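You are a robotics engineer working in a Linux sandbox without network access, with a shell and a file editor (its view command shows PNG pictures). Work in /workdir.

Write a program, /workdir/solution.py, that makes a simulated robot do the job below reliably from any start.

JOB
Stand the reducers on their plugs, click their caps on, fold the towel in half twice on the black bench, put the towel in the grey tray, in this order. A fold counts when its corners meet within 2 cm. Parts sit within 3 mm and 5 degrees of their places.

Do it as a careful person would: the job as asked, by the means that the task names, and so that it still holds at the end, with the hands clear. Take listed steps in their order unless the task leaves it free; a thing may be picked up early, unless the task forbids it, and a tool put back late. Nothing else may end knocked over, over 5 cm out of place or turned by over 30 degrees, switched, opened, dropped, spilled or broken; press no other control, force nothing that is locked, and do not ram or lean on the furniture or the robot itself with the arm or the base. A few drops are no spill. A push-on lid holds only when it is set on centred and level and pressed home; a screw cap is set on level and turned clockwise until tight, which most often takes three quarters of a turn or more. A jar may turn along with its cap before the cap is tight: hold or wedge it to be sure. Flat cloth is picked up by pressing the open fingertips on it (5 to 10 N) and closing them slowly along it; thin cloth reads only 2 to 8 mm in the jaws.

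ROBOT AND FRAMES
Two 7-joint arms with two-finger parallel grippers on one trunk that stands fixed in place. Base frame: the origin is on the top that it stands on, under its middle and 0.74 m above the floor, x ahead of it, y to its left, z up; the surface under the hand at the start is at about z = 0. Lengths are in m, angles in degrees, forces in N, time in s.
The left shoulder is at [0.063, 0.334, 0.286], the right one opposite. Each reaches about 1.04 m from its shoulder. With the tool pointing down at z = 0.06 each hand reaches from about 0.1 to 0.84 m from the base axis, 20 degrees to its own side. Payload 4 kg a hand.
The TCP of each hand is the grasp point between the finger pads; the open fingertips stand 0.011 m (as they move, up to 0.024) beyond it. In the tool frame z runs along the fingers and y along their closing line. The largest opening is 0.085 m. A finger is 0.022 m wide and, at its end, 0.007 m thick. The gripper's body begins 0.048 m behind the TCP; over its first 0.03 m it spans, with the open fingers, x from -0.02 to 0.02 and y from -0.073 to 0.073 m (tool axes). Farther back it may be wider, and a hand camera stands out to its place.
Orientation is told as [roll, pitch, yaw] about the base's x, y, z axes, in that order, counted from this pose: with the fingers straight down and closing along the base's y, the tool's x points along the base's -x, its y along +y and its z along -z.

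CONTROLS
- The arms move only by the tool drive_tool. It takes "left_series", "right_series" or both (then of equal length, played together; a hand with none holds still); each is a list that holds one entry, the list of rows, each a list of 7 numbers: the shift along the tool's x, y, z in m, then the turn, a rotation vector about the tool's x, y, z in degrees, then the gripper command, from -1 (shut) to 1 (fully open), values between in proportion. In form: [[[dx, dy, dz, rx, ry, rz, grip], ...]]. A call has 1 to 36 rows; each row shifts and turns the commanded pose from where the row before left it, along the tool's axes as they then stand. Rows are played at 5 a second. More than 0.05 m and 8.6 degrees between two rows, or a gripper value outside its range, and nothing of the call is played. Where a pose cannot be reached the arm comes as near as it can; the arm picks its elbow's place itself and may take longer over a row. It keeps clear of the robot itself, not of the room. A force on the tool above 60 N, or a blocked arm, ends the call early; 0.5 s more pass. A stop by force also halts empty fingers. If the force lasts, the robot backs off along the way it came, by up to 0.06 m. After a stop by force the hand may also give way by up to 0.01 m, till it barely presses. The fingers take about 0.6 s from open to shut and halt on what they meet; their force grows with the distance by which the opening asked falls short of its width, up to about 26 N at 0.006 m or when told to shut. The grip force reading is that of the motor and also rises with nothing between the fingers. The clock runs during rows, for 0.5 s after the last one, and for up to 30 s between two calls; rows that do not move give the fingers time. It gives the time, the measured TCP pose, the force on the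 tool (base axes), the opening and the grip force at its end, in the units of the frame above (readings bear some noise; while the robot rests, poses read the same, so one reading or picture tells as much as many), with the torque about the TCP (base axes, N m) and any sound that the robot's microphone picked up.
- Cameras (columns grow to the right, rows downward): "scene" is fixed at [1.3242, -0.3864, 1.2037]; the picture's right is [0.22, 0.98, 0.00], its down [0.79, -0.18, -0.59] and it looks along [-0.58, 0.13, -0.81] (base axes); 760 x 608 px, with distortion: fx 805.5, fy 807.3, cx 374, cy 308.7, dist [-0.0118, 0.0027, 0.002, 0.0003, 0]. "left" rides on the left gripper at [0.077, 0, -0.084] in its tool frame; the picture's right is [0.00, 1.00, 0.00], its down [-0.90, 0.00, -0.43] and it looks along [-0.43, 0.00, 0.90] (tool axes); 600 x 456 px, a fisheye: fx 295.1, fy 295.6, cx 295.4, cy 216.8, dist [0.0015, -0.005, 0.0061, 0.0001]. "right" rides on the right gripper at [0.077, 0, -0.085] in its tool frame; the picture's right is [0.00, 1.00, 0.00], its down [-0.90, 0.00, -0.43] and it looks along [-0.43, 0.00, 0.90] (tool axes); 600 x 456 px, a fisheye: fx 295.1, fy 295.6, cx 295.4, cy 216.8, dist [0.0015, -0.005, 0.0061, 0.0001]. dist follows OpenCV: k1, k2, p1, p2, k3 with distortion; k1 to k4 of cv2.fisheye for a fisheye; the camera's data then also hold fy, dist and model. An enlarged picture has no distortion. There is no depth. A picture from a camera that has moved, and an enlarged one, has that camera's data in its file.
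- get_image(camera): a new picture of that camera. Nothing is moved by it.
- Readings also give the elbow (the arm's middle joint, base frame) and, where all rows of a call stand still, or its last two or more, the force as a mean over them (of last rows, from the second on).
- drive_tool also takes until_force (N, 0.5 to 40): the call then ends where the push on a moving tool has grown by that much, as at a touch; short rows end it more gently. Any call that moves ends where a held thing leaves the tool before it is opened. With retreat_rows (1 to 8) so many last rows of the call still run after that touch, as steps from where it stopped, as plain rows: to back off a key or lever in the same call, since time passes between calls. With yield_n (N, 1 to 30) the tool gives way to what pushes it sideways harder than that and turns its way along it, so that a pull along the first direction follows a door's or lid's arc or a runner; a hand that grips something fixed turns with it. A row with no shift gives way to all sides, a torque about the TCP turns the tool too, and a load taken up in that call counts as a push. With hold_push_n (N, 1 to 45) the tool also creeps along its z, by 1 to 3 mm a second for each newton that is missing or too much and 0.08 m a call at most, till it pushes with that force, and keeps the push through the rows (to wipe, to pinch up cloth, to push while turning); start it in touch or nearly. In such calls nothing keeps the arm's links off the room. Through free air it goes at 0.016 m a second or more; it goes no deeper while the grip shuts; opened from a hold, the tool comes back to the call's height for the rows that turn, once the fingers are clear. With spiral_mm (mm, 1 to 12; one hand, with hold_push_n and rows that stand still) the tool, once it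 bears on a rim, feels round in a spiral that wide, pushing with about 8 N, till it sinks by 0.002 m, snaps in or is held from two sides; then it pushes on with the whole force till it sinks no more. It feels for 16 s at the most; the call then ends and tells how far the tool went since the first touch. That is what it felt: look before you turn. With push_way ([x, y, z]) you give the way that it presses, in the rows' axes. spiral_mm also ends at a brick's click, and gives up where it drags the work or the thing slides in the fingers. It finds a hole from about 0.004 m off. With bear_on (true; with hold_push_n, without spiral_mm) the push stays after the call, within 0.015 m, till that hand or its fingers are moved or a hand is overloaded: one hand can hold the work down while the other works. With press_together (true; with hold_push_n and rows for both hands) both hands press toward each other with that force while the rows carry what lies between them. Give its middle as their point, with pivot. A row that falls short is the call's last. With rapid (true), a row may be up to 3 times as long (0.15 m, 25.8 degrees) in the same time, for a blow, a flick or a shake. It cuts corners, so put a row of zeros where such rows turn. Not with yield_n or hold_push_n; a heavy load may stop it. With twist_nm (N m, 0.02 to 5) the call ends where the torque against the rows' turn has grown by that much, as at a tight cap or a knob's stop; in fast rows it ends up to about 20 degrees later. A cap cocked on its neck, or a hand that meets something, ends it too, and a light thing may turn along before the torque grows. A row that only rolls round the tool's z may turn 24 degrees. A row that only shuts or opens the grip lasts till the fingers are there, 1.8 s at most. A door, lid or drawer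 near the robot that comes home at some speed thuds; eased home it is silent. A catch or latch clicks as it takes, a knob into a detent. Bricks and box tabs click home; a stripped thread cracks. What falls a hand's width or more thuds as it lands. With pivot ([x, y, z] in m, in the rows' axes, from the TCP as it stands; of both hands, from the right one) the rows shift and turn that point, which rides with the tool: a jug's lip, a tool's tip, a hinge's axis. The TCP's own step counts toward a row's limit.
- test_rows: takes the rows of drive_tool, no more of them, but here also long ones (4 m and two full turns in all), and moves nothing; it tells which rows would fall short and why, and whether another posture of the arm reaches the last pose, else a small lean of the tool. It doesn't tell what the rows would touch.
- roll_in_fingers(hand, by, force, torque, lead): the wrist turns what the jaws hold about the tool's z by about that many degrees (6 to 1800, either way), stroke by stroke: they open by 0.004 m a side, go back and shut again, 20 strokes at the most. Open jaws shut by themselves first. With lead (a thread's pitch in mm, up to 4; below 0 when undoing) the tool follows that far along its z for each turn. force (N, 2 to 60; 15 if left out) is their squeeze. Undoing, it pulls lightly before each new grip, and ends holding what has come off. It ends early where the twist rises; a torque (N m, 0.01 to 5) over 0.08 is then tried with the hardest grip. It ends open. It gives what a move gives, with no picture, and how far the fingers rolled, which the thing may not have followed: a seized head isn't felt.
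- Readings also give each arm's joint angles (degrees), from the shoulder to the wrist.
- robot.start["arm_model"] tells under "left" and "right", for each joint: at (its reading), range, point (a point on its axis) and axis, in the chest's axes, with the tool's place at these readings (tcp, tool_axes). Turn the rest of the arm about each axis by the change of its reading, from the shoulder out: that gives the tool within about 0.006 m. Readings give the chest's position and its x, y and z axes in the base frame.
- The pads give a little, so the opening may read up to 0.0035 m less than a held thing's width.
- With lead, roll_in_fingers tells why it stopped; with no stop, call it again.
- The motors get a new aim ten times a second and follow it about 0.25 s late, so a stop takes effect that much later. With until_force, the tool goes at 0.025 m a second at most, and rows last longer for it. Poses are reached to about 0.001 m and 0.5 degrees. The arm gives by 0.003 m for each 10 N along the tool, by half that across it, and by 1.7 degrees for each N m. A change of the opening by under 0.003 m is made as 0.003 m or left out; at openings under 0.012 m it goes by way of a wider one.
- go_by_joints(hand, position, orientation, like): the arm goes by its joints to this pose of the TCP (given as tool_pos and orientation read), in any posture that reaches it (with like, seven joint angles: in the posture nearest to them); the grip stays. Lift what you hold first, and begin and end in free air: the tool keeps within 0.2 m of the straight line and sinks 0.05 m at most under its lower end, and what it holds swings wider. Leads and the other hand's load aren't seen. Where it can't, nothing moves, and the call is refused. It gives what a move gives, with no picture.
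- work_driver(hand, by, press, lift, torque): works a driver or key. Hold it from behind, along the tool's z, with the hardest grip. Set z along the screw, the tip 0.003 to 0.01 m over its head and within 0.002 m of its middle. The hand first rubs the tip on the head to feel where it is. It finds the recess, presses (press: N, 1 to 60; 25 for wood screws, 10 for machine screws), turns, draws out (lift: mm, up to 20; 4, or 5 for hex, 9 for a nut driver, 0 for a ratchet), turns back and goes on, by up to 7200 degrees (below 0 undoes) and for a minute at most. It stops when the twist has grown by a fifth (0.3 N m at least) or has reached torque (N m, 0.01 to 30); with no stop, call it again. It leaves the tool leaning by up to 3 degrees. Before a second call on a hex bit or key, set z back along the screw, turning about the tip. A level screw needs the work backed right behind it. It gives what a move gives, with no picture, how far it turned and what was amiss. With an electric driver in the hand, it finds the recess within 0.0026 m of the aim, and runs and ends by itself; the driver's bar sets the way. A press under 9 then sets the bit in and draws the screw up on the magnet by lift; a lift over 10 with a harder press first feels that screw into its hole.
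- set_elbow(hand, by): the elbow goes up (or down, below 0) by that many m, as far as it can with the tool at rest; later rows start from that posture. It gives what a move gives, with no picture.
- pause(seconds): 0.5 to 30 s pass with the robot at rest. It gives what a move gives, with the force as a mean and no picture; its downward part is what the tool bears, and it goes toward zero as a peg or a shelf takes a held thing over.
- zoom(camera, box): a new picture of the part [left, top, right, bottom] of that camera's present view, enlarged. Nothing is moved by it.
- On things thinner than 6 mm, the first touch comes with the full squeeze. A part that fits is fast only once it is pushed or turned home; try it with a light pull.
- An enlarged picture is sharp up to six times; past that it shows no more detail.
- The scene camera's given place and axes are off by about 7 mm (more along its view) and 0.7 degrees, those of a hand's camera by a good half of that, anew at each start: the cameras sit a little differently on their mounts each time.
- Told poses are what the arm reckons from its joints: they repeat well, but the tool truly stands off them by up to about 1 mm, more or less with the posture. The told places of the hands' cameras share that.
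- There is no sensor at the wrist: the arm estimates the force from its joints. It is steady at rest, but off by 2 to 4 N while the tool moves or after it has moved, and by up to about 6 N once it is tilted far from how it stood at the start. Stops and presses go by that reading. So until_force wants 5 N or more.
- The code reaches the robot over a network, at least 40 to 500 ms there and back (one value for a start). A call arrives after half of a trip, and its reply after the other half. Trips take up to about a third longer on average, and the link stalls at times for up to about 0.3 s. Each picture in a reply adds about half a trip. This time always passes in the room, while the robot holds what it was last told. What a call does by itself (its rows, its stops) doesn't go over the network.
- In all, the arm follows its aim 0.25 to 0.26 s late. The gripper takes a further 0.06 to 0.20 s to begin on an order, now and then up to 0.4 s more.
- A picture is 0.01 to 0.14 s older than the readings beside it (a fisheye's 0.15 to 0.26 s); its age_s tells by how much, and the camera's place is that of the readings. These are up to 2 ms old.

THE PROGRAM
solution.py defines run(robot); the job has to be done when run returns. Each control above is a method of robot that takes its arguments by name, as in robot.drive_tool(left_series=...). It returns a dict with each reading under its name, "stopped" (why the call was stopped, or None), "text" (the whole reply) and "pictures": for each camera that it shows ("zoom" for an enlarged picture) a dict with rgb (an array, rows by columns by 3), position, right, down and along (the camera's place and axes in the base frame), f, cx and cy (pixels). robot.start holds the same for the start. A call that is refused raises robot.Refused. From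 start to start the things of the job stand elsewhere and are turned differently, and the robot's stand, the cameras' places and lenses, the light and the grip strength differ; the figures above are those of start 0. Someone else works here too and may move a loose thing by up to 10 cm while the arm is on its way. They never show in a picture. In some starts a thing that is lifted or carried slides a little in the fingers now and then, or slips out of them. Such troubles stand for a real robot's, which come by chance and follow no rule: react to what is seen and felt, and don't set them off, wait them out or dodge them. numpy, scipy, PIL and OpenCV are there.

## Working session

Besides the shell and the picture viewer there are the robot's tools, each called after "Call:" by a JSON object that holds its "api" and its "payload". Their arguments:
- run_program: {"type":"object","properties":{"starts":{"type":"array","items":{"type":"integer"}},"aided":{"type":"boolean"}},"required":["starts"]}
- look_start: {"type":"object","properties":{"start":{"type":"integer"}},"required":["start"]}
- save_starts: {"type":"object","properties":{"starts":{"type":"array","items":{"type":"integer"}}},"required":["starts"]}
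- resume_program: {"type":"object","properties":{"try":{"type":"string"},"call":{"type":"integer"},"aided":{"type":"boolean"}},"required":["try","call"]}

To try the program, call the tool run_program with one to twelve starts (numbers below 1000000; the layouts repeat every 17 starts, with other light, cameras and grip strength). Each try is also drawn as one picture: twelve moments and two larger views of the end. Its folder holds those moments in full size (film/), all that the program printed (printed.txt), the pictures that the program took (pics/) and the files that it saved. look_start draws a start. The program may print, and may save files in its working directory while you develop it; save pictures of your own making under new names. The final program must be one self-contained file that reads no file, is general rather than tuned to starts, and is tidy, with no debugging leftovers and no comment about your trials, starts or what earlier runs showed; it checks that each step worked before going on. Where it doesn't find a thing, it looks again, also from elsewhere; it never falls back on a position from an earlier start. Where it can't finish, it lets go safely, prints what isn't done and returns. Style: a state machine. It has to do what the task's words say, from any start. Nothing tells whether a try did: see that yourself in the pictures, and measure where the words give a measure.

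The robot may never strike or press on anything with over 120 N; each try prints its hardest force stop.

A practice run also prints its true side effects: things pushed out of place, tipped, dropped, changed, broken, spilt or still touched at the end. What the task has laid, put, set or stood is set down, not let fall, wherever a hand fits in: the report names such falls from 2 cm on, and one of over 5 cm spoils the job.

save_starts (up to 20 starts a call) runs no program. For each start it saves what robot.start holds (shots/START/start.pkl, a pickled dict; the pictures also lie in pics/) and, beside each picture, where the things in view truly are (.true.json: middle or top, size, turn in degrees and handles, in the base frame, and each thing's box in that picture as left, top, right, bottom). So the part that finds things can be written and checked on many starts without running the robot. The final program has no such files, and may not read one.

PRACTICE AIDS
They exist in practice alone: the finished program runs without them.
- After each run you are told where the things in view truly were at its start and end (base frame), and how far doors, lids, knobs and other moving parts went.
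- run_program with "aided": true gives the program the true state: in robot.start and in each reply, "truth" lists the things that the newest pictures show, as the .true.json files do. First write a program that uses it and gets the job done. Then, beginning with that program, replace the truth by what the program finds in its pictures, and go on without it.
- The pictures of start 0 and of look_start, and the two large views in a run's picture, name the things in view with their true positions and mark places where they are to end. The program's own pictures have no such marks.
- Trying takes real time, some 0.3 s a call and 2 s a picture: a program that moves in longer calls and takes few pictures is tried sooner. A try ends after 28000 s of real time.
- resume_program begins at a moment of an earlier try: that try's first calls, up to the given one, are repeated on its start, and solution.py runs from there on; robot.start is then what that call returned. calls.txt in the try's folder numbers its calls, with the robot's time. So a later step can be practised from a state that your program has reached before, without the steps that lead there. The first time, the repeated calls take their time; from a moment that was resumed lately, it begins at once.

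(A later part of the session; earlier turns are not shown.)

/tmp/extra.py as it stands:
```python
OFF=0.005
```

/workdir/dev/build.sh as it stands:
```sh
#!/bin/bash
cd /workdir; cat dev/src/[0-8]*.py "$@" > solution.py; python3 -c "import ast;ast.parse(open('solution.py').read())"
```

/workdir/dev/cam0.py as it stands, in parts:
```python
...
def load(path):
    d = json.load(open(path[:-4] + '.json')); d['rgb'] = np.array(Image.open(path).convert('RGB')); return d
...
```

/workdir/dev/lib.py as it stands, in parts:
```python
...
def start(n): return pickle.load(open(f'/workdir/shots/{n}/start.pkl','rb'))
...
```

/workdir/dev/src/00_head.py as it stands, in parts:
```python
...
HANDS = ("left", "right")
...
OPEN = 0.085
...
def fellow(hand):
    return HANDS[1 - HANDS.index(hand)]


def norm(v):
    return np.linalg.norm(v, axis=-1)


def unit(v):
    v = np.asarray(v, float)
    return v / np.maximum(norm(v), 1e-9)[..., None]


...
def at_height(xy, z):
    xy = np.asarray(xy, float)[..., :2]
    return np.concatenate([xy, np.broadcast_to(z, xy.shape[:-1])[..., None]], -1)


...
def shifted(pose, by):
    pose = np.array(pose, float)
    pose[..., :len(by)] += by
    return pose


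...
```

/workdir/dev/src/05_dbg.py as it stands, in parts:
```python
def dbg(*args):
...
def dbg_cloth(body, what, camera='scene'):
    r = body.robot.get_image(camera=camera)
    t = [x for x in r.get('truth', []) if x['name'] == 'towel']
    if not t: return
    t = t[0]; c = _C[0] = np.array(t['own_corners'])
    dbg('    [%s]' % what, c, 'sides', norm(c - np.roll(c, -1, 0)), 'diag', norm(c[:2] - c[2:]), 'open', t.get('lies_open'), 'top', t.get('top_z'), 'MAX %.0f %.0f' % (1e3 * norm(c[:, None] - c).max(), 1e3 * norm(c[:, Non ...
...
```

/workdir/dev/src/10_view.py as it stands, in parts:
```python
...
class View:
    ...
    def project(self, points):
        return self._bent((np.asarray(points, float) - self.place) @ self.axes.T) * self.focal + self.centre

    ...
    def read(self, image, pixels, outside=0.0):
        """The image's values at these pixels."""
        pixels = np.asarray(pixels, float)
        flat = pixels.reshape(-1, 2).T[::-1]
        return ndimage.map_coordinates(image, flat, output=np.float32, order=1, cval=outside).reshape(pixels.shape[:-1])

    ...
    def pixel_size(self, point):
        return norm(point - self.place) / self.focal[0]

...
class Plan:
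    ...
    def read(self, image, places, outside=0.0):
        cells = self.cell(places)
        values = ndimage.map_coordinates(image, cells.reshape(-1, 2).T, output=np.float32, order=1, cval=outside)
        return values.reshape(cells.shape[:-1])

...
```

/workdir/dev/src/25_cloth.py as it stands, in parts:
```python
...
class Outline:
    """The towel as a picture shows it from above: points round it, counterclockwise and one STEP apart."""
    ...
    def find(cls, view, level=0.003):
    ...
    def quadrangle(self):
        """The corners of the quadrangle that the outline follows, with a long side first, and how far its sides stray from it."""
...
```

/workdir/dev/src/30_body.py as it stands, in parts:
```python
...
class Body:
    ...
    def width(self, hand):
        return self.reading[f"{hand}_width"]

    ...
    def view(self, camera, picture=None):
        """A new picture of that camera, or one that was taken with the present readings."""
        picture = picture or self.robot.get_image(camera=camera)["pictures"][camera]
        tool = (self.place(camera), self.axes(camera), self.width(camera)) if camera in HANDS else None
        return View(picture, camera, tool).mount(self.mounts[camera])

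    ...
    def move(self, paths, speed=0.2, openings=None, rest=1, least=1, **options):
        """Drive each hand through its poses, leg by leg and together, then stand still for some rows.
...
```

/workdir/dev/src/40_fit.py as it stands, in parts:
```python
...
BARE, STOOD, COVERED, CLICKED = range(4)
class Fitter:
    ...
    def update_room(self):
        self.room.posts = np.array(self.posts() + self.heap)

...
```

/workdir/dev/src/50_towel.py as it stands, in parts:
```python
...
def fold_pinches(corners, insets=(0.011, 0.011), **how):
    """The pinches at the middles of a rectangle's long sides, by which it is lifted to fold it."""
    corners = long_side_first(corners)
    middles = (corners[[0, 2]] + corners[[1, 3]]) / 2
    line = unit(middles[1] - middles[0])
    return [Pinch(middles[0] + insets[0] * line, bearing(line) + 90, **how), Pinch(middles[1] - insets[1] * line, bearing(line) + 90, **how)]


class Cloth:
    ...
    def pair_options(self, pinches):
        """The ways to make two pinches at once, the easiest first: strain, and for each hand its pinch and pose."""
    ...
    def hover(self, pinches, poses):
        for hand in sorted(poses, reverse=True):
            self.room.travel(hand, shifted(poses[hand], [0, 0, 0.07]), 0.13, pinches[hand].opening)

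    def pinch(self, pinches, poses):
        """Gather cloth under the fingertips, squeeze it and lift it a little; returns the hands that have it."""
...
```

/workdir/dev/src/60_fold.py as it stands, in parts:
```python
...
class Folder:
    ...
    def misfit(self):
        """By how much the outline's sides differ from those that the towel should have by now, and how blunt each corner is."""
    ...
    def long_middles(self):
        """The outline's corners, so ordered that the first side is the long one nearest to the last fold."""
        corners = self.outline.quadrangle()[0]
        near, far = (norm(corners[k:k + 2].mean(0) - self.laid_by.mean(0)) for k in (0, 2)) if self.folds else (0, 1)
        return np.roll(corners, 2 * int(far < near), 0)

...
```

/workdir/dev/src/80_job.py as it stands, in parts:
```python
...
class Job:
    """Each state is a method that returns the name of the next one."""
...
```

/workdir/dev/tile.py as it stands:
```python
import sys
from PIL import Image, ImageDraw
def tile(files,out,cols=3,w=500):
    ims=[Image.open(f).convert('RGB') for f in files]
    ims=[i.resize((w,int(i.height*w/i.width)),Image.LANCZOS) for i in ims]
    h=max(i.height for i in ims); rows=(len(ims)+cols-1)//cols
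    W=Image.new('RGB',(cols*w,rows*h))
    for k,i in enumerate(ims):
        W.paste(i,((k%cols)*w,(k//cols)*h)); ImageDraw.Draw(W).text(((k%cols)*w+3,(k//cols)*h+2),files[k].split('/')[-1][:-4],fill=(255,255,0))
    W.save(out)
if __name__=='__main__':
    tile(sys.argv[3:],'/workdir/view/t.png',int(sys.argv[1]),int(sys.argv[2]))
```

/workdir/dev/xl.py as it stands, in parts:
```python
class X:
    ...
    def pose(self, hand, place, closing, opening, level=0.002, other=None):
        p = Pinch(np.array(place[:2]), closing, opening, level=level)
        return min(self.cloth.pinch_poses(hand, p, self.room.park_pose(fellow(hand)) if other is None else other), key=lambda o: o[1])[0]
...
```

```bash
cd /workdir; python3 dev/summ.py 082 | cut -c1-300
```

```text
##### 082_start102
  427 z10,1,23,1 s90,103,133,188 #1 a0.28 >edge >take_heap p2.8 >diagonal #2 a0.64 hid p2.8 >neighbour #3 a0.57 p1.6
  530 z1,1,7,1 s191,343,222,364 #4 a0.83 >edge p1.6/2.8
  579 z1,16,21,1 s283,374,216,360 #5 a0.97 [0: -5,-0,3,1 sk-1 st32 bl 3,47,4,9] >edge p2.0/2.0
  620 z5,24,1,2 s272,341,288,338 #6 a0.93 >edge p1.2/2.4
  663 z12,1,6,1 s282,383,281,380 #7 a1.01 [0: 2,4,0,2 sk-0 st4 bl 18,7,13,5] >smooth
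  706 z8,1,1,1 s289,392,287,389 #8 a1.02 [0: 3,3,4,3 sk-1 st3 bl 10,4,8,6] >fold p2.4/2.8
  764 z12,1,1,8 s288,10,291,6 #9 a0.51 [1: 5,2,4,-1 sk1 st3 bl 3,10,-2,1] >fold p2.8 p2.4 p2.8 p2.4 p4.0
  893 z12,3,5,4 s26,3,32,19 MAX 32 32 #10 a0.27 [2: -6,7,13,1 sk-11 st3 bl 1,7,7,12] >edge >take_heap p2.4 >diagonal #11 a0.47 p2.4 >neighbour #12 a0.67 p1.6
  998 z8,1,15,5 s267,368,280,380 #13 a0.99 [0: -2,-6,2,2 sk11 st5 bl 16,2,16,4] >smooth
 1043 z7,1,14,5 s284,376,282,386 #14 a1.00 [0: -1,-6,-1,4 sk11 st4 bl 14,2,8,1] >edge p2.4/1.6
 1094 z21,1,1,3 s269,350,286,378 #15 a0.99 [0: 4,-2,-18,4 sk15 st7 bl 14,7,12,1] >smooth
 1139 z5,1,1,4 s287,351,285,389 #16 a1.00 [0: 10,2,-17,3 sk20 st6 bl 14,8,7,7] >edge p2.0/2.0
 1181 z1,18,6,27 s285,344,260,332 #17 a0.91 >edge p1.6/2.0
 1224 z1,18,6,1 s267,382,259,350 #18 a0.98 [0: -18,6,7,-1 sk-25 st18 bl 5,44,6,13] >edge p1.6/2.4
 1276 z1,17,14,1 s285,378,266,371 #19 a0.99 [0: -4,-0,2,4 sk4 st16 bl 8,24,1,7] >smooth
 1320 z1,17,9,-21 s286,386,281,378 #20 a1.00 [0: -9,3,6,4 sk12 st15 bl 6,22,3,5] >edge p1.6/2.0
 1363 z1,20,9,13 s275,381,286,378 #21 a1.00 [0: -10,4,6,0 sk-4 st5 bl 8,9,2,12] >smooth
 1406 z1,17,8,10 s284,388,292,390 #22 a1.02 [0: 0,4,4,2 sk2 st2 bl 6,4,1,4] >fold p2.4/2.4
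 1450 z5,1,10,11 s293,10,290,12 #23 a0.51 [1: 2,4,5,2 sk-3 st1 bl 4,-1,4,3] >fold p4.0 p4.8
 1509 z7,5,1,15 s2,7,15,9 MAX 15 6 #24 a0.26 [2: -4,0,-1,0 sk-2 st3 bl -1,1,2,6] >stow p4.0
 1556 z13,10,5,19 s4,9,26,20 MAX 26 22 #25 a0.26 [2: 2,3,0,-5 sk-12 st7 bl 3,10,4,2] >finish
##### 082_start103
 !!fit the load has left the fingers stopped in row 5 (right hand): th!!
  382 z1,1,33,1 s97,54,193,190 #1 a0.23 >edge >take_heap p1.9 >diagonal #2 a0.43 hid p1.5 >neighbour #3 a0.52 p2.5
  466 z3,1,11,1 s127,364,282,385 #4 a0.54 >edge >take_heap p1.9 >diagonal #5 a0.50 hid p1.9 >neighbour #6 a0.55 p1.5
  559 z16,1,5,1 s272,384,290,380 #7 a0.99 [0: -9,7,6,-7 sk-6 st6 bl 2,8,4,15] >smooth
  599 z11,1,4,1 s284,391,292,386 #8 a1.00 [0: -5,6,5,-4 sk-6 st4 bl 1,6,4,8] >fold
File "solution.py", line 1078, in travel
    self.ease(stuck)
    ~~~~~~~~~^^^^^^^
  File "solution.py", line 1085, in ease
    steps = shifted(np.tile(body.pose(hand), (18, 1)), 0.04 * grid([-1, 0, 1], [-1, 0, 1], [0, 0.6]).reshape(-1, 3))
  File "solution.py", line 95, in shifted
    pose[..., :len(by)] += by
ValueError: operands could not be broadcast together with shapes (18,6) (18,3) (18,6)
##### 082_start104
 !!fetch the large reducer is no longer where it was None!!
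  396 z4,1,32,1 s81,101,129,206 #1 a0.26 >edge >take_heap p4.0 >diagonal #2 a0.50 hid p2.0 >neighbour #3 a0.48 p2.0
  497 z4,1,33,2 s269,340,285,376 #4 a0.55 >edge p2.0/2.0
  546 z5,16,1,1 s282,377,288,386 #5 a1.01 [0: -0,-1,4,2 sk1 st3 bl 6,8,2,12] >smooth
  594 z4,14,1,1 s291,387,291,392 #6 a1.01 [0: 1,-1,4,2 sk3 st4 bl 5,-0,2,7] >fold p2.7/2.4
  645 z12,16,5,8 s291,20,293,14 #7 a0.52 [1: 12,0,1,6 sk7 st3 bl 12,4,4,-0] >fold p3.2 p3.6
  715 z1,18,10,1 s20,28,10,18 MAX 33 29 #8 a0.27 [2: 7,17,-4,5 sk-3 st5 bl 7,14,-0,12] >edge >take_heap p0.0 p1.6 >diagonal !!lay_by_diagonal the towel has slipped out of the fingers stopped in!! >put_down
  749 z3,23,1,1 s21,30,50,64 #9 a0.22 >edge >take_heap p2.0 >diagonal #10 a0.49 p1.2 !!lay_by_diagonal the towel has slipped out of the fingers stopped in!! >put_down
"solution.py", line 1880, in put_down
    room.ease(keeper)
    ~~~~~~~~~^^^^^^^^
  File "solution.py", line 1085, in ease
    steps = shifted(np.tile(body.pose(hand), (18, 1)), 0.04 * grid([-1, 0, 1], [-1, 0, 1], [0, 0.6]).reshape(-1, 3))
  File "solution.py", line 95, in shifted
    pose[..., :len(by)] += by
ValueError: operands could not be broadcast together with shapes (18,6) (18,3) (18,6)
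##### 082_start105
 !!fetch the yellow cap is no longer where it was None   snap!!
  409 z5,1,43,1 s98,67,151,189 #1 a0.23 >edge >take_heap p2.3 >diagonal #2 a0.39 hid p0.0 p2.3 >neighbour #3 a0.83 >diagonal #4 a0.51 hid p2.9 >neighbour #5 a0.42 >diagonal #6 a0.51 hid p2.9 >neighbour #7 a0.54 p2.1
  634 z2,1,1,3 s116,293,223,369 #8 a0.62 >edge p2.1/0.0 p1.6 !!lay_by_edge the arms don't get where the towel is to go stopped in!! >put_down
"solution.py", line 1880, in put_down
    room.ease(keeper)
    ~~~~~~~~~^^^^^^^^
  File "solution.py", line 1085, in ease
    steps = shifted(np.tile(body.pose(hand), (18, 1)), 0.04 * grid([-1, 0, 1], [-1, 0, 1], [0, 0.6]).reshape(-1, 3))
  File "solution.py", line 95, in shifted
    pose[..., :len(by)] += by
ValueError: operands could not be broadcast together with shapes (18,6) (18,3) (18,6)
##### 082_start106
  349 z8,1,39,4 s98,111,144,206 #1 a0.23 >edge >take_heap p12.2 >diagonal #2 a0.44 hid p3.1 >neighbour #3 a0.47 hid >diagonal #4 a0.40 p2.4 >neighbour #5 a0.43 p2.0
  498 z13,22,1,2 s45,357,217,244 #6 a0.54 >edge >take_heap p2.0 >diagonal #7 a0.51 p2.0 >neighbour #8 a0.52 p3.1
  597 z24,1,1,1 s228,342,218,279 #9 a0.51 >edge >take_heap p2.4 >diagonal #10 a0.38 hid p2.4 >neighbour #11 a0.60 >diagonal #12 a0.59 hid p0.0 p3.7 >neighbour #13 a0.60 >diagonal #14 a0.49 hid p2.0 >neighbour #15 a0.54 >diagonal #16 a0.55 hid p2.0 >neighbour #17 a0.57
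File "solution.py", line 1078, in travel
    self.ease(stuck)
    ~~~~~~~~~^^^^^^^
  File "solution.py", line 1085, in ease
    steps = shifted(np.tile(body.pose(hand), (18, 1)), 0.04 * grid([-1, 0, 1], [-1, 0, 1], [0, 0.6]).reshape(-1, 3))
  File "solution.py", line 95, in shifted
    pose[..., :len(by)] += by
ValueError: operands could not be broadcast together with shapes (18,6) (18,3) (18,6)
##### 082_start107
  389 z8,1,39,2 s93,94,129,181 #1 a0.27 >edge >take_heap p2.7 >diagonal #2 a0.59 hid p0.0 p1.7 !!lay_by_diagonal the towel has slipped out of the fingers None   sna!! >put_down
"solution.py", line 1880, in put_down
    room.ease(keeper)
    ~~~~~~~~~^^^^^^^^
  File "solution.py", line 1085, in ease
    steps = shifted(np.tile(body.pose(hand), (18, 1)), 0.04 * grid([-1, 0, 1], [-1, 0, 1], [0, 0.6]).reshape(-1, 3))
  File "solution.py", line 95, in shifted
    pose[..., :len(by)] += by
ValueError: operands could not be broadcast together with shapes (18,6) (18,3) (18,6)
##### 082_start108
  383 z10,1,23,1 s90,103,133,187 #1 a0.28 >edge >take_heap p3.1 >diagonal #2 a0.53 hid p2.4 >neighbour #3 a0.94 p2.9
  472 z2,2,2,1 s286,394,283,364 #4 a0.99 [0: -2,2,1,-2 sk0 st11 bl 17,12,4,6] >smooth
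  514 z1,2,2,1 s288,390,290,383 #5 a1.00 [0: 6,2,-6,1 sk6 st3 bl 9,10,4,6] >fold p2.9/2.4
  562 z2,1,3,4 s290,7,293,5 #6 a0.51 [1: 6,0,2,2 sk5 st4 bl 8,3,2,-3] >fold p3.1 p2.9 p2.9 p3.1 p3.6
  677 z5,2,1,7 s10,4,10,6 MAX 12 11 #7 a0.26 [2: 2,-1,-1,4 sk12 st2 bl 5,5,2,1] >stow p3.6
  714 z12,6,5,11 s9,7,14,16 MAX 16 16 #8 a0.26 [2: 8,4,-5,-8 sk3 st3 bl 4,7,2,-2] >finish
##### 082_start109
  409 z8,1,35,1 s93,75,165,195 #1 a0.24 >edge >take_heap p2.4 >diagonal #2 a0.59 p1.9 >neighbour #3 a0.49 p2.4
  512 z4,1,1,1 s290,365,203,397 #4 a0.93 >edge p3.2/0.0 p0.8
  578 z1,1,5,1 s171,356,13,195 #5 a0.41 >take_heap p2.9 >diagonal #6 a0.43 p2.4 >neighbour #7 a0.45 >diagonal #8 a0.40 p0.0 p0.8 !!lay_by_diagonal the towel has slipped out of the fingers stopped in!! >put_down
"solution.py", line 1880, in put_down
    room.ease(keeper)
    ~~~~~~~~~^^^^^^^^
  File "solution.py", line 1085, in ease
    steps = shifted(np.tile(body.pose(hand), (18, 1)), 0.04 * grid([-1, 0, 1], [-1, 0, 1], [0, 0.6]).reshape(-1, 3))
  File "solution.py", line 95, in shifted
    pose[..., :len(by)] += by
ValueError: operands could not be broadcast together with shapes (18,6) (18,3) (18,6)
##### 082_start110
  405 z10,1,23,1 s90,103,133,188 #1 a0.27 >edge >take_heap p3.2 >diagonal #2 a0.69 hid p2.1 >neighbour #3 a0.55 p1.5
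  498 z1,1,1,5 s287,364,258,393 #4 a0.99 [0: 2,3,-5,-1 sk-3 st11 bl 5,10,32,7] >smooth
  539 z1,1,1,6 s292,373,263,396 #5 a1.00 [0: 5,1,-2,0 sk-4 st11 bl 4,6,30,2] >edge p2.1/2.1
  580 z1,1,1,12 s290,361,274,373 #6 a1.00 [0: -6,5,3,1 sk5 st10 bl 10,6,26,4] >smooth
  624 z1,1,1,10 s294,360,265,388 #7 a1.00 [0: 3,1,-1,3 sk3 st6 bl 6,7,21,3] >edge p2.1/2.1
  668 z6,3,18,2 s283,312,280,271 #8 a0.86 >edge p2.5/0.0 p1.5
  724 z3,1,14,1 s291,293,271,338 #9 a0.91 >edge p2.5/2.9
  769 z6,2,20,1 s291,302,266,328 #10 a0.91 >edge p2.9/2.5
  811 z6,7,14,1 s291,294,266,331 #11 a0.90 >edge p2.1/2.5
  854 z3,12,9,16 s283,319,249,378 #12 a0.94 [0: -24,-4,-2,0 sk18 st10 bl 22,12,9,11] >smooth
  891 z2,4,1,14 s291,350,276,386 #13 a1.00 [0: 1,2,0,1 sk-5 st12 bl 20,10,6,7] >edge p2.1/2.1
  932 z1,4,1,17 s283,353,277,372 #14 a0.99 [0: -9,3,1,2 sk-1 st14 bl 9,8,21,9] >smooth
  980 z1,2,1,13 s289,352,276,390 #15 a1.00 [0: 8,-1,-1,3 sk-1 st17 bl 8,7,17,9] >edge p1.5/2.1
 1017 z9,3,1,19 s284,354,275,375 #16 a0.99 [0: -8,4,1,2 sk3 st10 bl 6,8,21,9] >smooth
 1061 z5,2,1,14 s291,351,269,392 #17 a1.01 [0: 4,1,-2,4 sk4 st8 bl 5,6,19,9] >edge p2.1/2.1
 1102 z24,2,1,19 s281,354,275,367 #18 a1.00 [0: -3,5,-1,0 sk-2 st8 bl 8,8,19,10] >smooth
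 1146 z4,1,1,14 s291,354,268,389 #19 a1.00 [0: 3,1,-2,3 sk4 st5 bl 6,6,18,9] >fold
File "solution.py", line 1078, in travel
    self.ease(stuck)
    ~~~~~~~~~^^^^^^^
  File "solution.py", line 1085, in ease
    steps = shifted(np.tile(body.pose(hand), (18, 1)), 0.04 * grid([-1, 0, 1], [-1, 0, 1], [0, 0.6]).reshape(-1, 3))
  File "solution.py", line 95, in shifted
    pose[..., :len(by)] += by
ValueError: operands could not be broadcast together with shapes (18,6) (18,3) (18,6)
##### 082_start111
  376 z6,1,30,1 s90,85,156,199 #1 a0.28 >edge >take_heap p3.2 >diagonal #2 a0.47 p2.4 >neighbour #3 a0.96 >diagonal #4 a0.69 hid p0.0 p1.5 >neighbour #5 a0.59 p1.5
  528 z3,11,19,1 s216,372,220,374 #6 a0.91 [0: -0,-19,-1,-30 sk4 st10 bl 12,15,5,9] >edge p1.5/2.4
  572 z2,10,23,1 s215,362,238,384 #7 a0.92 [0: 2,-18,-0,-27 sk-3 st7 bl 12,10,8,13] >edge p2.0/2.4
  614 z8,6,29,2 s285,338,250,319 #8 a0.93 >edge p2.4/1.5
  660 z8,6,12,30 s291,374,278,385 #9 a1.01 [0: -0,2,6,3 sk-4 st9 bl 8,2,12,5] >smooth
  706 z8,4,12,15 s288,381,284,385 #10 a1.02 [0: 2,3,4,4 sk-4 st4 bl 9,4,9,4] >fold p2.4/2.4
  758 z1,5,15,8 s294,11,285,11 #11 a0.51 [1: 1,-2,3,5 sk1 st2 bl 3,5,1,-1] >fold p3.2 p5.2
  817 z2,7,18,1 s5,11,27,19 MAX 27 22 #12 a0.26 [2: 2,-0,-2,4 sk4 st2 bl 4,2,3,1] >stow p5.2
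  855 z8,12,24,7 s5,12,19,8 MAX 19 10 #13 a0.26 [2: -4,-5,7,-2 sk-7 st3 bl -1,1,0,4] >finish
##### 082_start112
  368 z1,1,19,1 s90,51,156,193 #1 a0.25 >edge >take_heap p2.4 >diagonal #2 a0.44 p2.1 >neighbour #3 a0.46 p1.8
  452 z1,1,11,1 s173,309,292,351 #4 a0.79 >edge p1.8/2.1
  493 z1,7,9,1 s282,385,277,388 #5 a1.01 [0: 7,2,-2,2 sk13 st2 bl 17,3,11,4] >smooth
  534 z1,9,3,1 s292,389,286,393 #6 a1.02 [0: 6,1,-1,4 sk12 st2 bl 9,3,2,3] >fold p2.4/2.4
  583 z9,11,1,7 s293,11,291,6 #7 a0.51 [1: 6,-2,1,6 sk-0 st2 bl 0,2,1,7] >fold p3.2 p2.4 p2.4 p3.5
  675 z8,1,3,11 s16,6,12,22 MAX 22 22 #8 a0.26 [2: 7,2,-4,4 sk-12 st3 bl 8,15,3,4] >stow p2.8
  717 z9,5,7,18 s28,2,14,33 MAX 33 31 #9 a0.26 [2: 12,10,3,-8 sk-22 st5 bl 2,20,4,11] >edge >take_heap p3.2 >diagonal #10 a0.30 p2.8 >neighbour #11 a0.37 >diagonal #12 a0.40 hid p1.8 >neighbour #13 a0.63 hid >diagonal #14 a0.44 p1.8 >neighbour #15 a0.58 p2.1
  900 z11,1,7,1 s276,304,260,368 #16 a0.93 >edge p9.1/2.1 !!lay_by_edge the arms don't get where the towel is to go None!! >put_down
"solution.py", line 1880, in put_down
    room.ease(keeper)
    ~~~~~~~~~^^^^^^^^
  File "solution.py", line 1085, in ease
    steps = shifted(np.tile(body.pose(hand), (18, 1)), 0.04 * grid([-1, 0, 1], [-1, 0, 1], [0, 0.6]).reshape(-1, 3))
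  File "solution.py", line 95, in shifted
    pose[..., :len(by)] += by
ValueError: operands could not be broadcast together with shapes (18,6) (18,3) (18,6)
##### 082_start113
  364 z1,1,25,1 s83,87,141,202 #1 a0.26 >edge >take_heap p2.9 >diagonal #2 a0.57 hid p2.9 >neighbour #3 a0.58 >diagonal #4 a0.57 hid p2.0 >neighbour #5 a0.60 p2.0
  504 z1,1,1,1 s212,375,213,383 #6 a0.88 >edge p2.0/3.2
  540 z1,1,1,1 s214,366,214,393 #7 a0.85 >edge p2.9/3.2
  582 z5,3,10,13 s188,374,207,388 #8 a0.76 >edge p2.0/2.3
  618 z15,7,1,10 s288,391,282,369 #9 a1.01 [0: 2,4,4,3 sk-2 st7 bl 8,19,6,5] >smooth
  658 z12,5,1,8 s290,393,292,384 #10 a1.02 [0: 3,2,4,4 sk-2 st2 bl 5,4,6,6] >fold p2.3/2.3
  700 z16,8,1,1 s289,11,295,15 #11 a0.52 [1: 1,4,8,3 sk1 st2 bl 3,-2,7,6] >fold p2.0 p2.3 p2.3 p2.3 p2.3 p2.3 !!fold the fingers don't get both layers of the towel None!! >put_down
  835 z16,8,2,1 s267,14,288,17 #12 a0.47 [1: -2,-2,-24,-2 sk-5 st10 bl 4,9,0,2] >edge p3.2/2.0
  880 z25,1,1,1 s256,229,120,24 #13 a0.47 >edge p2.9/2.3
  927 z21,1,1,1 s285,74,288,46 #14 a0.54 >take_heap p2.0 >diagonal #15 a0.50 hid p2.9 >neighbour #16 a0.39 p2.3
 1039 z19,11,1,1 s222,375,286,280 #17 a0.81 >edge p2.3/2.3
 1090 z1,6,1,1 s290,375,278,386 #18 a1.00 [0: -2,2,0,2 sk-7 st3 bl 11,3,6,12] >smooth
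 1132 z1,6,1,3 s294,385,288,391 #19 a1.01 [0: -1,2,1,2 sk-7 st3 bl 6,3,7,5] >fold p2.9/2.3
 1178 z6,1,4,6 s295,3,290,6 #20 a0.51 [1: 4,-1,1,1 sk0 st3 bl 5,2,-1,-2] >fold p2.9 p8.5 p6.8 p7.9 p8.8 p7.2 !!fold the fingers don't get both layers of the towel None!! >put_down
 1308 z5,1,6,6 s290,5,287,5 #21 a0.47 >edge p2.3/2.9
 1352 z5,1,15,4 s274,18,280,7 #22 a0.51 >edge p2.0/2.9
 1392 z10,1,1,2 s283,18,284,28 #23 a0.51 >take_heap p2.9 >diagonal #24 a0.42 hid p0.0 p2.9 >neighbour #25 a0.58 >put_down
 1464 z2,1,8,45 s233,350,241,189 #26 a0.61 >finish
```

```bash
cd /workdir; for s in 102 108 111 112; do echo == $s; awk '/== stow/{on=1} on' runs/082_start$s/dbg.txt | grep -E "stow|pinch|lined|survey|drawn|tray" | head -14 | sed -E 's/ sides \[[^]]*\] diag \[[^]]*\] open [0-9.]*//; s/0\.([0-9]{3})/\1/g' | cut -c1-200; done; python3 dev/tile.py 4 450 runs/082_start102/outline_24.png runs/082_start108/outline_07.png runs/082_start111/outline_12.png runs/082_start112/outline_08.png runs/082_start102/outline_25.png runs/082_start108/outline_08.png runs/082_start111/outline_13.png runs/082_start112/outline_09.png
```

```text
== 102
== stow 1517 (2515)
tray [154 121 49.5] 688
  stow [20.5 112.3 114.9] left [441 -069 026 307.9 000 000] [103 165 014 229.5]
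  pinched [left] [4.0]
    [pinch] [[478 077 009] [478 076 007] [473 080 001] [481 067 013]] top 042 MAX 19 15
  drawn [290 006 038 229.7 000 -100] miss [540 -375 -400] 3.6 None
    [lined] [[444 008 009] [442 009 007] [445 015 001] [430 004 013]] top 037 MAX 22 19
  drawn [105 159 038 229.3 9.8 13.7] miss [676 256 1.2] 3.6 None
    [survey] [[262 162 013] [260 164 010] [261 171 005] [244 157 019]] top 026 MAX 26 22
  shape 2 sides [2.3 2.9 050 -4.7] skew -12.0 stray 7.0 blunt [3.2 10.5 3.8 1.6] [[142 012] [272 165] [147 255] [025 100]]
== 108
== stow 685 (1183)
tray [303 037 14.2] 693
  stow [5.5 6.0 11.0] right [357 -214 026 272.8 000 000] [286 103 014 194.2]
  pinched [right] [3.6]
    [pinch] [[468 -116 008] [470 -124 002] [469 -120 001] [459 -127 007]] top 046 MAX 14 14
  drawn [346 -135 039 194.4 -300 100] miss [299 -337 400] 3.6 None
    [lined] [[477 -201 009] [471 -206 002] [475 -202 001] [462 -197 007]] top 043 MAX 16 16
  drawn [286 103 038 194.0 300 -300] miss [690 101 401] 4.1 None
    [survey] [[400 -003 012] [394 -004 006] [399 001 005] [387 006 011]] top 027 MAX 16 16
  shape 2 sides [8.3 3.9 -5.0 -7.6] skew 2.6 stray 3.1 blunt [4.2 6.9 2.1 -2.1] [[206 -041] [409 -009] [376 143] [187 101]]
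== 111
== stow 825 (1419)
tray [292 071 60.8] 738
  stow [4.9 8.0 8.6] right [363 -245 026 268.0 000 000] [325 130 014 150.7]
  pinched [right] [5.2]
    [pinch] [[491 -157 002] [491 -158 007] [493 -156 017] [474 -148 001]] top 034 MAX 26 21
  drawn [205 -083 040 150.9 -100 -2.2] miss [-797 -250 918] 4.8 None
    [lined] [[274 -222 003] [270 -223 007] [272 -225 015] [286 -207 002]] top 032 MAX 26 23
  drawn [325 130 037 150.8 000 000] miss [-226 570 -800] 4.8 None
    [survey] [[352 -027 008] [349 -026 012] [351 -025 024] [359 -023 007]] top 024 MAX 19 10
  shape 2 sides [-3.9 -5.0 6.9 -2.1] skew -7.0 stray 2.6 blunt [-652 749 200 3.9] [[418 099] [246 190] [176 061] [357 -036]]
== 112
== stow 683 (1365)
tray [209 124 40.5] 674
  stow [2.7 5.8 19.2] right [460 -094 026 306.8 000 000] [165 175 014 220.5]
  pinched [right] [2.8]
    [pinch] [[477 053 007] [491 053 001] [495 056 003] [499 049 012]] top 037 MAX 23 22
  drawn [324 -011 038 220.3 -200 -300] miss [465 042 -700] 2.8 None
    [lined] [[473 001 006] [476 -013 001] [480 -017 003] [472 -022 013]] top 034 MAX 24 23
  drawn [165 176 039 220.4 200 000] miss [-274 446 700] 2.8 None
    [survey] [[313 160 009] [316 132 005] [316 133 007] [308 129 018]] top 029 MAX 33 31
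  shape 2 sides [12.5 9.7 2.6 -7.7] skew -21.6 stray 5.1 blunt [2.2 20.1 3.9 10.6] [[163 014] [333 137] [220 252] [068 121]]
  shape 0 sides [-182.5 -132.8 -192.4 -150.2] skew -21.6 stray 5.1 blunt [2.2 20.1 3.9 10.6] [[163 014] [333 137] [220 252] [068 121]]
  pinched [right] [3.2]
    [pinch] [[312 167 010] [316 138 005] [315 138 007] [308 134 018]] top 033 MAX 34 33
  drawn [424 023 495 225.1 9.9 -594] miss [203 1.4 1.2] 3.2 None
```

View /workdir/view/t.png

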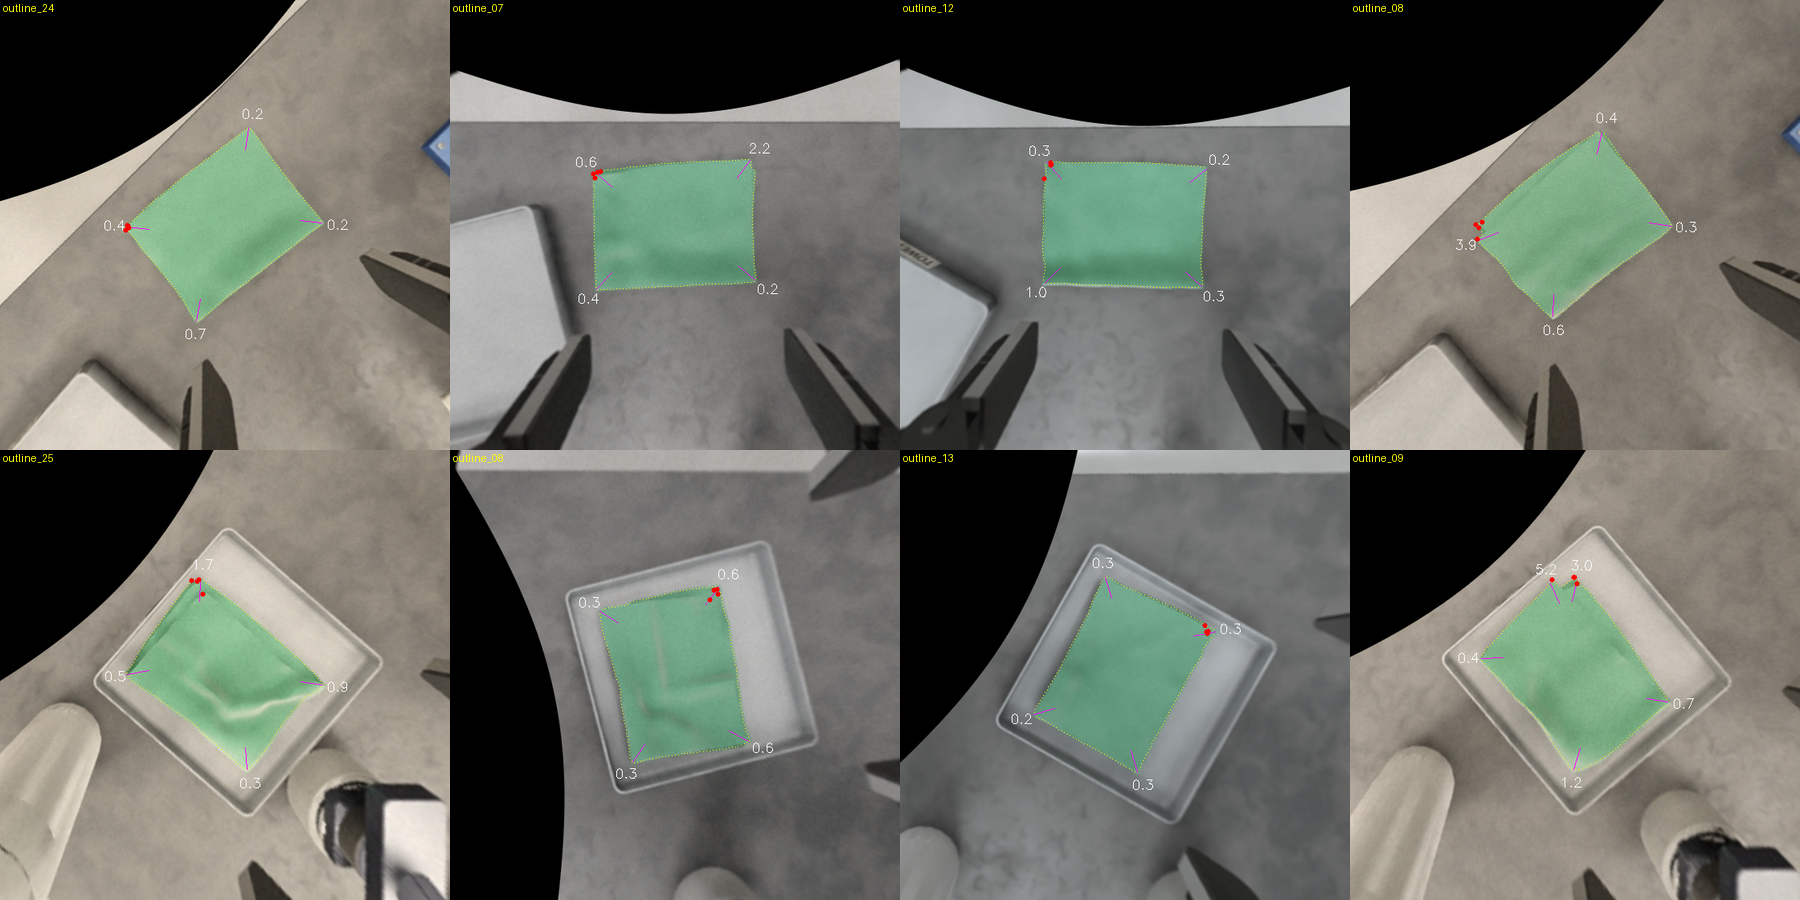

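```bash
cd /workdir/dev; cat xl.py x7lib.py bx.sh; cut -c1-260 h0.py | head -30; grep -n -E "== fold|== stow|== study" ../runs/082_start113/dbg.txt | head -12; cat show.py
```

```text
class X:
    def __init__(self, robot):
        self.robot = robot
        self.job = dev_setup(robot); self.body, self.room = self.job.body, self.job.room
        self.f = Folder(self.body, self.room); self.cloth = self.f.cloth
    def corners(self):
        r = self.robot.get_image(camera='scene')
        return np.array([x for x in r['truth'] if x['name'] == 'towel'][0]['own_corners'])
    def state(self, what, hands=HANDS):
        b = self.body
        dbg(what, *[x for h in hands for x in (h[0], b.tips(h), b.force(h), b.width(h) * 1e3)], b.reading['stopped'])
    def shots(self, what, hands=HANDS):
        self.state(what, hands)
        for h in hands[1:]: self.robot.get_image(camera=h)
        dbg_cloth(self.body, what, hands[0])
    def bis(self, c, k): return unit(unit(c[k - 1, :2] - c[k, :2]) + unit(c[(k + 1) % 4, :2] - c[k, :2]))
    def pose(self, hand, place, closing, opening, level=0.002, other=None):
        p = Pinch(np.array(place[:2]), closing, opening, level=level)
        return min(self.cloth.pinch_poses(hand, p, self.room.park_pose(fellow(hand)) if other is None else other), key=lambda o: o[1])[0]
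    def down(self, poses, opening, force=6.0, **k):
        b = self.body
        for h in poses: self.room.travel(h, shifted(poses[h], [0, 0, 0.045]), 0.07, opening)
        b.move(poses, speed=0.08)
        b.stay(poses, 4, hold_push_n=force, **k)
    def up(self, hands, by=0.05):
        self.body.move({h: shifted(self.body.pose(h), [0, 0, by]) for h in hands}, speed=0.1)
    def slide(self, moves, force, speed=0.04):
        self.body.move({h: shifted(self.body.pose(h), v) for h, v in moves.items()}, speed=speed, hold_push_n=force, rest=0)
    def tip_pinch(self, h, place, inward, outer, opening, keep, gathered=0.0, rise=0.0, force=6.0):
        b = self.body
        P = {h: self.pose(h, place[:2] + (outer + opening / 2) * inward, bearing(inward), opening)}
        self.down(P, opening, force)
        b.move({h: shifted(b.pose(h), keep * (opening - gathered) / 2 * inward)}, openings={h: gathered}, least=5, hold_push_n=force, rest=0)
        if gathered:
            b.move({h: shifted(b.pose(h), [0, 0, rise])}, rest=0)
            b.grip({h: 0.0}, rest=0)
        self.up([h], 0.05)

def edge_lay(x, drape, a0, a1, depth, along=0.0):
    cloth, room = x.cloth, x.room
    home = cloth.home[2]
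    end = on_bench(room.brink, [in_frame(room.brink, cloth.home)[0] + along, depth])
    beyond = 0.04 + drape.gap / 2 * abs(np.sin(np.radians(a0)))
    mean = (a0 + a1) / 2
    out = end - heading(home + 90 + mean) * (depth + beyond) / np.cos(np.radians(mean))
    spans = np.array([[*out, drape.hang + 0.03, home + a0, drape.gap], [*out, 0.012, home + a0, drape.gap],
                      [*(end - 0.02 * heading(home + 90 + a1)), 0.012, home + a1, drape.gap], [*end, 0.008, home + a1, drape.gap]])
    x.f.expected = on_bench(np.r_[end, home + 90 + a1], drape.corners)
    x.f.laid_by = np.array([cloth.pair_tips(spans[-1], hand)[:2] for hand in HANDS])
    cloth.lay(spans, 0.08)

def fold1(x, a0, a1, depth, along):
    f, cloth = x.f, x.cloth
    pinches = fold_pinches(f.long_middles())
    length, width = SHAPES[0]; lead = 0.018
    drape = Drape.of(norm(pinches[0].place - pinches[1].place) + 0.002, length / 2 - lead, lead, width, width)
    strain, shared, poses = cloth.pair_options(pinches)[0]
    f.take(shared, poses)
    edge_lay(x, drape, a0, a1, depth, along)
    cloth.release(HANDS, 0.03)
    f.folds = 1

def fold2(x, a0, a1, insets):
    f, cloth = x.f, x.cloth
    pinches = fold_pinches(f.long_middles(), insets, opening=0.052, gathered=0.014, force=FORCE)
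    length, width = SHAPES[1]; lead = 0.026
    drape = Drape.of(norm(pinches[0].place - pinches[1].place), length / 2 - lead, lead, width, width)
    strain, shared, poses = cloth.pair_options(pinches)[0]
    dbg('fold2', strain, poses['left'], poses['right'])
    f.take(shared, poses)
    edge_lay(x, drape, a0, a1, 0.17)
    cloth.release(HANDS, 0.04)
    f.folds = 2

#!/bin/bash
# bx.sh FILE "python assignments"
cd /workdir; echo "$2" > /tmp/extra.py; ./dev/build.sh dev/h0.py dev/xl.py dev/x7lib.py dev/$1.py /tmp/extra.py


ARM_MODEL = {'left': {'at': [25.22, 37.6, -14.8, 46.68, 9.03, 96.58, 144.01], 'range': [[-175.0, 175.0], [-126.0, 126.0], [-175.0, 175.0], [2.0, 145.0], [-175.0, 175.0], [-117.0, 117.0], [-175.0, 175.0]], 'point': [[0.06, 0.33, -0.1283], [0.0623, 0.3349, 0.0],
STATES = {0: {'brink': [0.61552955104667, 0.021820756751670778, 495.0843523712632], 'plate': [0.6191817872004645, -0.4068737102141676, 315.0843523712632], 'leaflet': [0.32000000000000045, -0.5279999999999996, 127.33333333333333], 'tray': [0.1545, 0.12100000000
def dev_setup(robot):
    robot.start.setdefault("arm_model", ARM_MODEL)
    robot.start.setdefault("chest position", [-0.0002, -0.0, 0.2858])
    job = Job(robot); body, room = job.body, job.room
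    for h in HANDS:
        w = body.width(h)
        body.opening[h] = OPEN if w > 0.08 else 0.0 if w < 0.015 else w
    T = robot.get_image(camera='scene')['truth']
    tray = [t for t in T if 'tray' in t['name']][0]
    n = min(STATES, key=lambda n: norm(np.array(STATES[n]['tray'][:2]) - (tray.get('centre') or tray.get('top'))[:2]))
    S = STATES[n]; dbg('layout', n)
    for k in ('brink', 'plate', 'leaflet', 'tray'): setattr(room, k, np.array(S[k]))
    body.mounts = {k: np.array(v) for k, v in S['mounts'].items()}
    job.fitter.seats = [CLICKED] * 6; job.fitter.update_room()
    return job
135:== study 364 (468)
198:== study 504 (874)
218:== study 540 (953)
240:== study 582 (1030)
260:== study 618 (1096)
270:== study 658 (1138)
274:== fold 662 (1143)
288:== study 700 (1216)
292:== fold 708 (1224)
320:== study 835 (1480)
341:== study 880 (1558)
361:== study 927 (1642)
import sys,glob,cv2,numpy as np
# show.py RUN COLS SCALE cams [box] [from]
R=sorted(glob.glob('/workdir/runs/%s*'%sys.argv[1]))[-1]
cols=int(sys.argv[2]); s=float(sys.argv[3]); cams=sys.argv[4].split(',')
box=tuple(map(int,sys.argv[5].split(','))) if len(sys.argv)>5 and sys.argv[5]!='-' else None
lo=int(sys.argv[6]) if len(sys.argv)>6 else 0; hi=int(sys.argv[7]) if len(sys.argv)>7 else 99999
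ims=[]
for f in sorted(glob.glob(R+'/pics/*.png'),key=lambda f:int(f.split('/')[-1].split('_')[0])):
    n,c=f.split('/')[-1][:-4].split('_')
    if c in cams and lo<=int(n)<=hi:
        i=cv2.imread(f)
        if box: i=i[box[1]:box[3],box[0]:box[2]]
        i=cv2.resize(i,None,fx=s,fy=s,interpolation=cv2.INTER_CUBIC if s>1 else cv2.INTER_AREA); cv2.putText(i,n+c[0],(4,14),0,0.5,(0,255,255)); ims.append(i)
while len(ims)%cols: ims.append(0*ims[0])
cv2.imwrite('/workdir/view/t.png',np.vstack([np.hstack(ims[k:k+cols]) for k in range(0,len(ims),cols)]))
```

```bash
cd /workdir/dev; python3 - <<'E'
def sub(f, a, b):
    s = open('src/' + f).read(); assert s.count(a) == 1, (f, a[:60], s.count(a)); open('src/' + f, 'w').write(s.replace(a, b))
sub('00_head.py', "    pose[..., :len(by)] += by\n", "    pose[..., :np.shape(by)[-1]] += by\n")
E
cat > mk.py <<'E'
# mk.py RUNDIR TIME -> call number; writes dev/st_<run>.py
import sys, re, pickle
R = '/workdir/runs/' + sys.argv[1]; T = float(sys.argv[2]); n = int(R.split('start')[1])
calls = [l.split() for l in open(R + '/calls.txt') if re.match(r'\d+ ', l)]
print([c[:4] for c in calls if abs(float(c[1]) - T) < 3])
t = open(R + '/dbg.txt').read(); S = t[t.index('STATE') + 6:].splitlines()[0]
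st = pickle.load(open('/workdir/shots/%d/start.pkl' % (n % 17), 'rb'))
open('/workdir/dev/st_%s.py' % sys.argv[1], 'w').write('''
ARM_MODEL = %r
S = %s
def dev_setup(robot):
    robot.start.setdefault("arm_model", ARM_MODEL)
    robot.start.setdefault("chest position", %r)
    job = Job(robot); body, room = job.body, job.room
    for h in HANDS:
        w = body.width(h)
        body.opening[h] = OPEN if w > 0.08 else 0.0 if w < 0.015 else w
    for k in ('brink', 'plate', 'leaflet', 'tray'): setattr(room, k, np.array(S[k]))
    body.mounts = {k: np.array(v) for k, v in S['mounts'].items()}
    job.fitter.seats = [CLICKED] * 6; job.fitter.update_room()
    return job
''' % (st['arm_model'], S, list(st['chest position'])))
E
python3 mk.py 082_start113 708; python3 mk.py 082_start108 570;  python3 mk.py 082_start112 591; python3 mk.py 082_start102 772
cat > bx.sh <<'E'
#!/bin/bash
# bx.sh STATE FILE "python assignments"
cd /workdir; echo "$3" > /tmp/extra.py; ./dev/build.sh dev/st_$1.py dev/xl.py dev/$2.py /tmp/extra.py
E
cat >> xl.py <<'E'
    def zoom(self, place, half=0.09):
        if not hasattr(self, 'scene'): self.scene = self.body.view('scene')
        c = self.scene.project(at_height(place, 0.02)); r = half / self.scene.pixel_size(at_height(place, 0.0))
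        self.robot.zoom(camera='scene', box=[int(c[0] - r), int(c[1] - 0.8 * r), int(c[0] + r), int(c[1] + 0.8 * r)])
    def half(self, folds=1):
        f = self.f; f.folds = folds
        f.outline = Outline.find(self.body.view('right'), 0.002 + 0.0015 * folds)
        c = self.corners()[:, :2]; q = f.outline.quadrangle()[0]
        mids = np.array([q[:2].mean(0), q[2:].mean(0)])
        f.laid_by = mids[[norm(mids - c.mean(0)).argmax()]]
        f.misfit(); dbg_cloth(self.body, 'start')
        return f.long_middles()
E
cat > x16.py <<'E'

def run(robot):
    x = X(robot); f, cloth, body = x.f, x.cloth, x.body
    corners = x.half()
    pinches = fold_pinches(corners, (0.01, 0.035), opening=0.053, gathered=0.01, rise=0.0015)
    strain, shared, poses = cloth.pair_options(pinches)[0]
    closed = next(h for h in HANDS if shared[h] is pinches[0]); hand = fellow(closed)
    dbg(strain, closed, poses)
    cloth.hover(shared, poses)
    out = unit(pinches[0].place - pinches[1].place); edge = corners[2:].mean(0)
    x.zoom(edge, 0.12)
    cloth.pinch(shared, {closed: poses[closed]})
    base = body.pose(closed)
    for H, D in STEPS:
        body.move({closed: shifted(base, [*(D * out), H])}, speed=0.06)
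        x.zoom(edge + D * out, 0.12); dbg(H, D, body.width(closed) * 1e3); dbg_cloth(body, 'up', hand)
E
./bx.sh 082_start113 x16 "STEPS=[(0,0),(0.02,0),(0.04,0),(0.04,0.02),(0.04,0.04),(0.02,0.06),(0.0,0.06)]"; sed -n '286,320p' ../runs/082_start113/dbg.txt | cut -c1-200
```

```text
[['462', '707.6', 's', 'drive_tool'], ['463', '707.7', 's', 'get_image'], ['464', '708.1', 's', 'get_image']]
[['384', '570.0', 's', 'drive_tool'], ['385', '570.1', 's', 'get_image'], ['386', '570.5', 's', 'get_image']]
[['409', '590.2', 's', 'drive_tool'], ['410', '590.3', 's', 'get_image'], ['411', '590.6', 's', 'get_image']]
[['446', '772.0', 's', 'drive_tool'], ['447', '772.3', 's', 'get_image'], ['448', '772.8', 's', 'get_image']]
  carried [0.373 -0.189 0.008 155.0 0.276] miss [0.554 -0.751 0.100 -0.125 -0.955] [2.3 2.3] None
    [laid] [[0.313 0.030 0.016] [0.577 -0.088 0.008] [0.584 -0.093 0.001] [0.316 0.030 0.001]] sides [0.289 0.011 0.295 0.015] diag [0.298 0.287] open 0.490 top 0.023 MAX 298 298
== study 700 (1216)
    [survey] [[0.313 0.030 0.016] [0.577 -0.088 0.008] [0.584 -0.093 0.001] [0.316 0.030 0.001]] sides [0.289 0.011 0.295 0.015] diag [0.298 0.287] open 0.510 top 0.016 MAX 298 298
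  outline 11 area 0.517 hidden 0 [[[0.234 -0.142] 0.245] [[0.310 0.033] 0.311] [[0.581 -0.091] 0.783] [[0.504 -0.269] 0.900]]
  shape 1 sides [1.1 4.1 8.0 3.4] skew 1.1 stray 2.0 blunt [3.1 -1.8 7.1 6.0] [[0.231 -0.144] [0.499 -0.267] [0.586 -0.087] [0.312 0.039]]
== fold 708 (1224)
  fold [17.7] [0.439 -0.046 0.022 245.2 0.000 0.000] [0.369 -0.196 0.022 65.2 0.000 0.000]
  unmoved? right 0.058 3.9 100
  pressed r [0.370 -0.195 0.022 65.1 0.000 0.000] [-0.100 -1.8 4.9]
  pinched [right] [2.0]
    [pinch] [[0.309 0.008 0.015] [0.561 -0.112 0.009] [0.575 -0.116 0.001] [0.311 0.013 0.001]] sides [0.279 0.017 0.294 0.015] diag [0.294 0.280] open 0.460 top 0.037 MAX 294 294
  pressed l [0.439 -0.046 0.023 245.2 -0.200 -0.100] [-1.2 2.5 5.8]
  pinched [left] [2.3]
  layers 0.000 2.3
    [pinch] [[0.325 0.011 0.016] [0.551 -0.093 0.009] [0.565 -0.096 0.001] [0.325 0.016 0.001]] sides [0.249 0.016 0.265 0.016] diag [0.263 0.251] open 0.440 top 0.039 MAX 265 265
  pressed l [0.436 -0.045 0.023 245.2 -0.200 0.000] [-0.500 4.2 6.8]
  pinched [left] [2.3]
  layers 4.0 2.3
    [pinch] [[0.321 0.009 0.016] [0.549 -0.089 0.008] [0.562 -0.091 0.001] [0.317 0.014 0.001]] sides [0.248 0.015 0.267 0.016] diag [0.261 0.254] open 0.440 top 0.039 MAX 267 267
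  pressed l [0.443 -0.048 0.023 245.5 -0.000 -0.100] [0.000 3.1 5.1]
  pinched [left] [2.3]
  layers -4.0 2.3
    [pinch] [[0.331 0.012 0.015] [0.553 -0.096 0.009] [0.566 -0.098 0.001] [0.323 0.016 0.001]] sides [0.247 0.015 0.268 0.017] diag [0.260 0.256] open 0.440 top 0.039 MAX 268 268
  pressed l [0.438 -0.045 0.023 245.4 -0.500 -0.100] [-0.400 3.0 6.8]
  pinched [left] [2.3]
  layers 2.0 2.3
    [pinch] [[0.330 0.011 0.015] [0.551 -0.092 0.008] [0.564 -0.094 0.001] [0.323 0.015 0.001]] sides [0.244 0.015 0.265 0.016] diag [0.257 0.252] open 0.440 top 0.039 MAX 265 265
  pressed l [0.441 -0.047 0.023 245.2 -0.200 0.100] [-1.6 1.4 6.2]
  pinched [left] [2.3]
  layers -2.0 2.3
    [pinch] [[0.334 0.013 0.015] [0.551 -0.093 0.008] [0.564 -0.094 0.001] [0.328 0.017 0.001]] sides [0.242 0.015 0.261 0.016] diag [0.254 0.249] open 0.440 top 0.039 MAX 261 261
TROUBLE fold the fingers don't get both layers of the towel None                                                             
== put_down 832 (1476)
== study 835 (1480)
```

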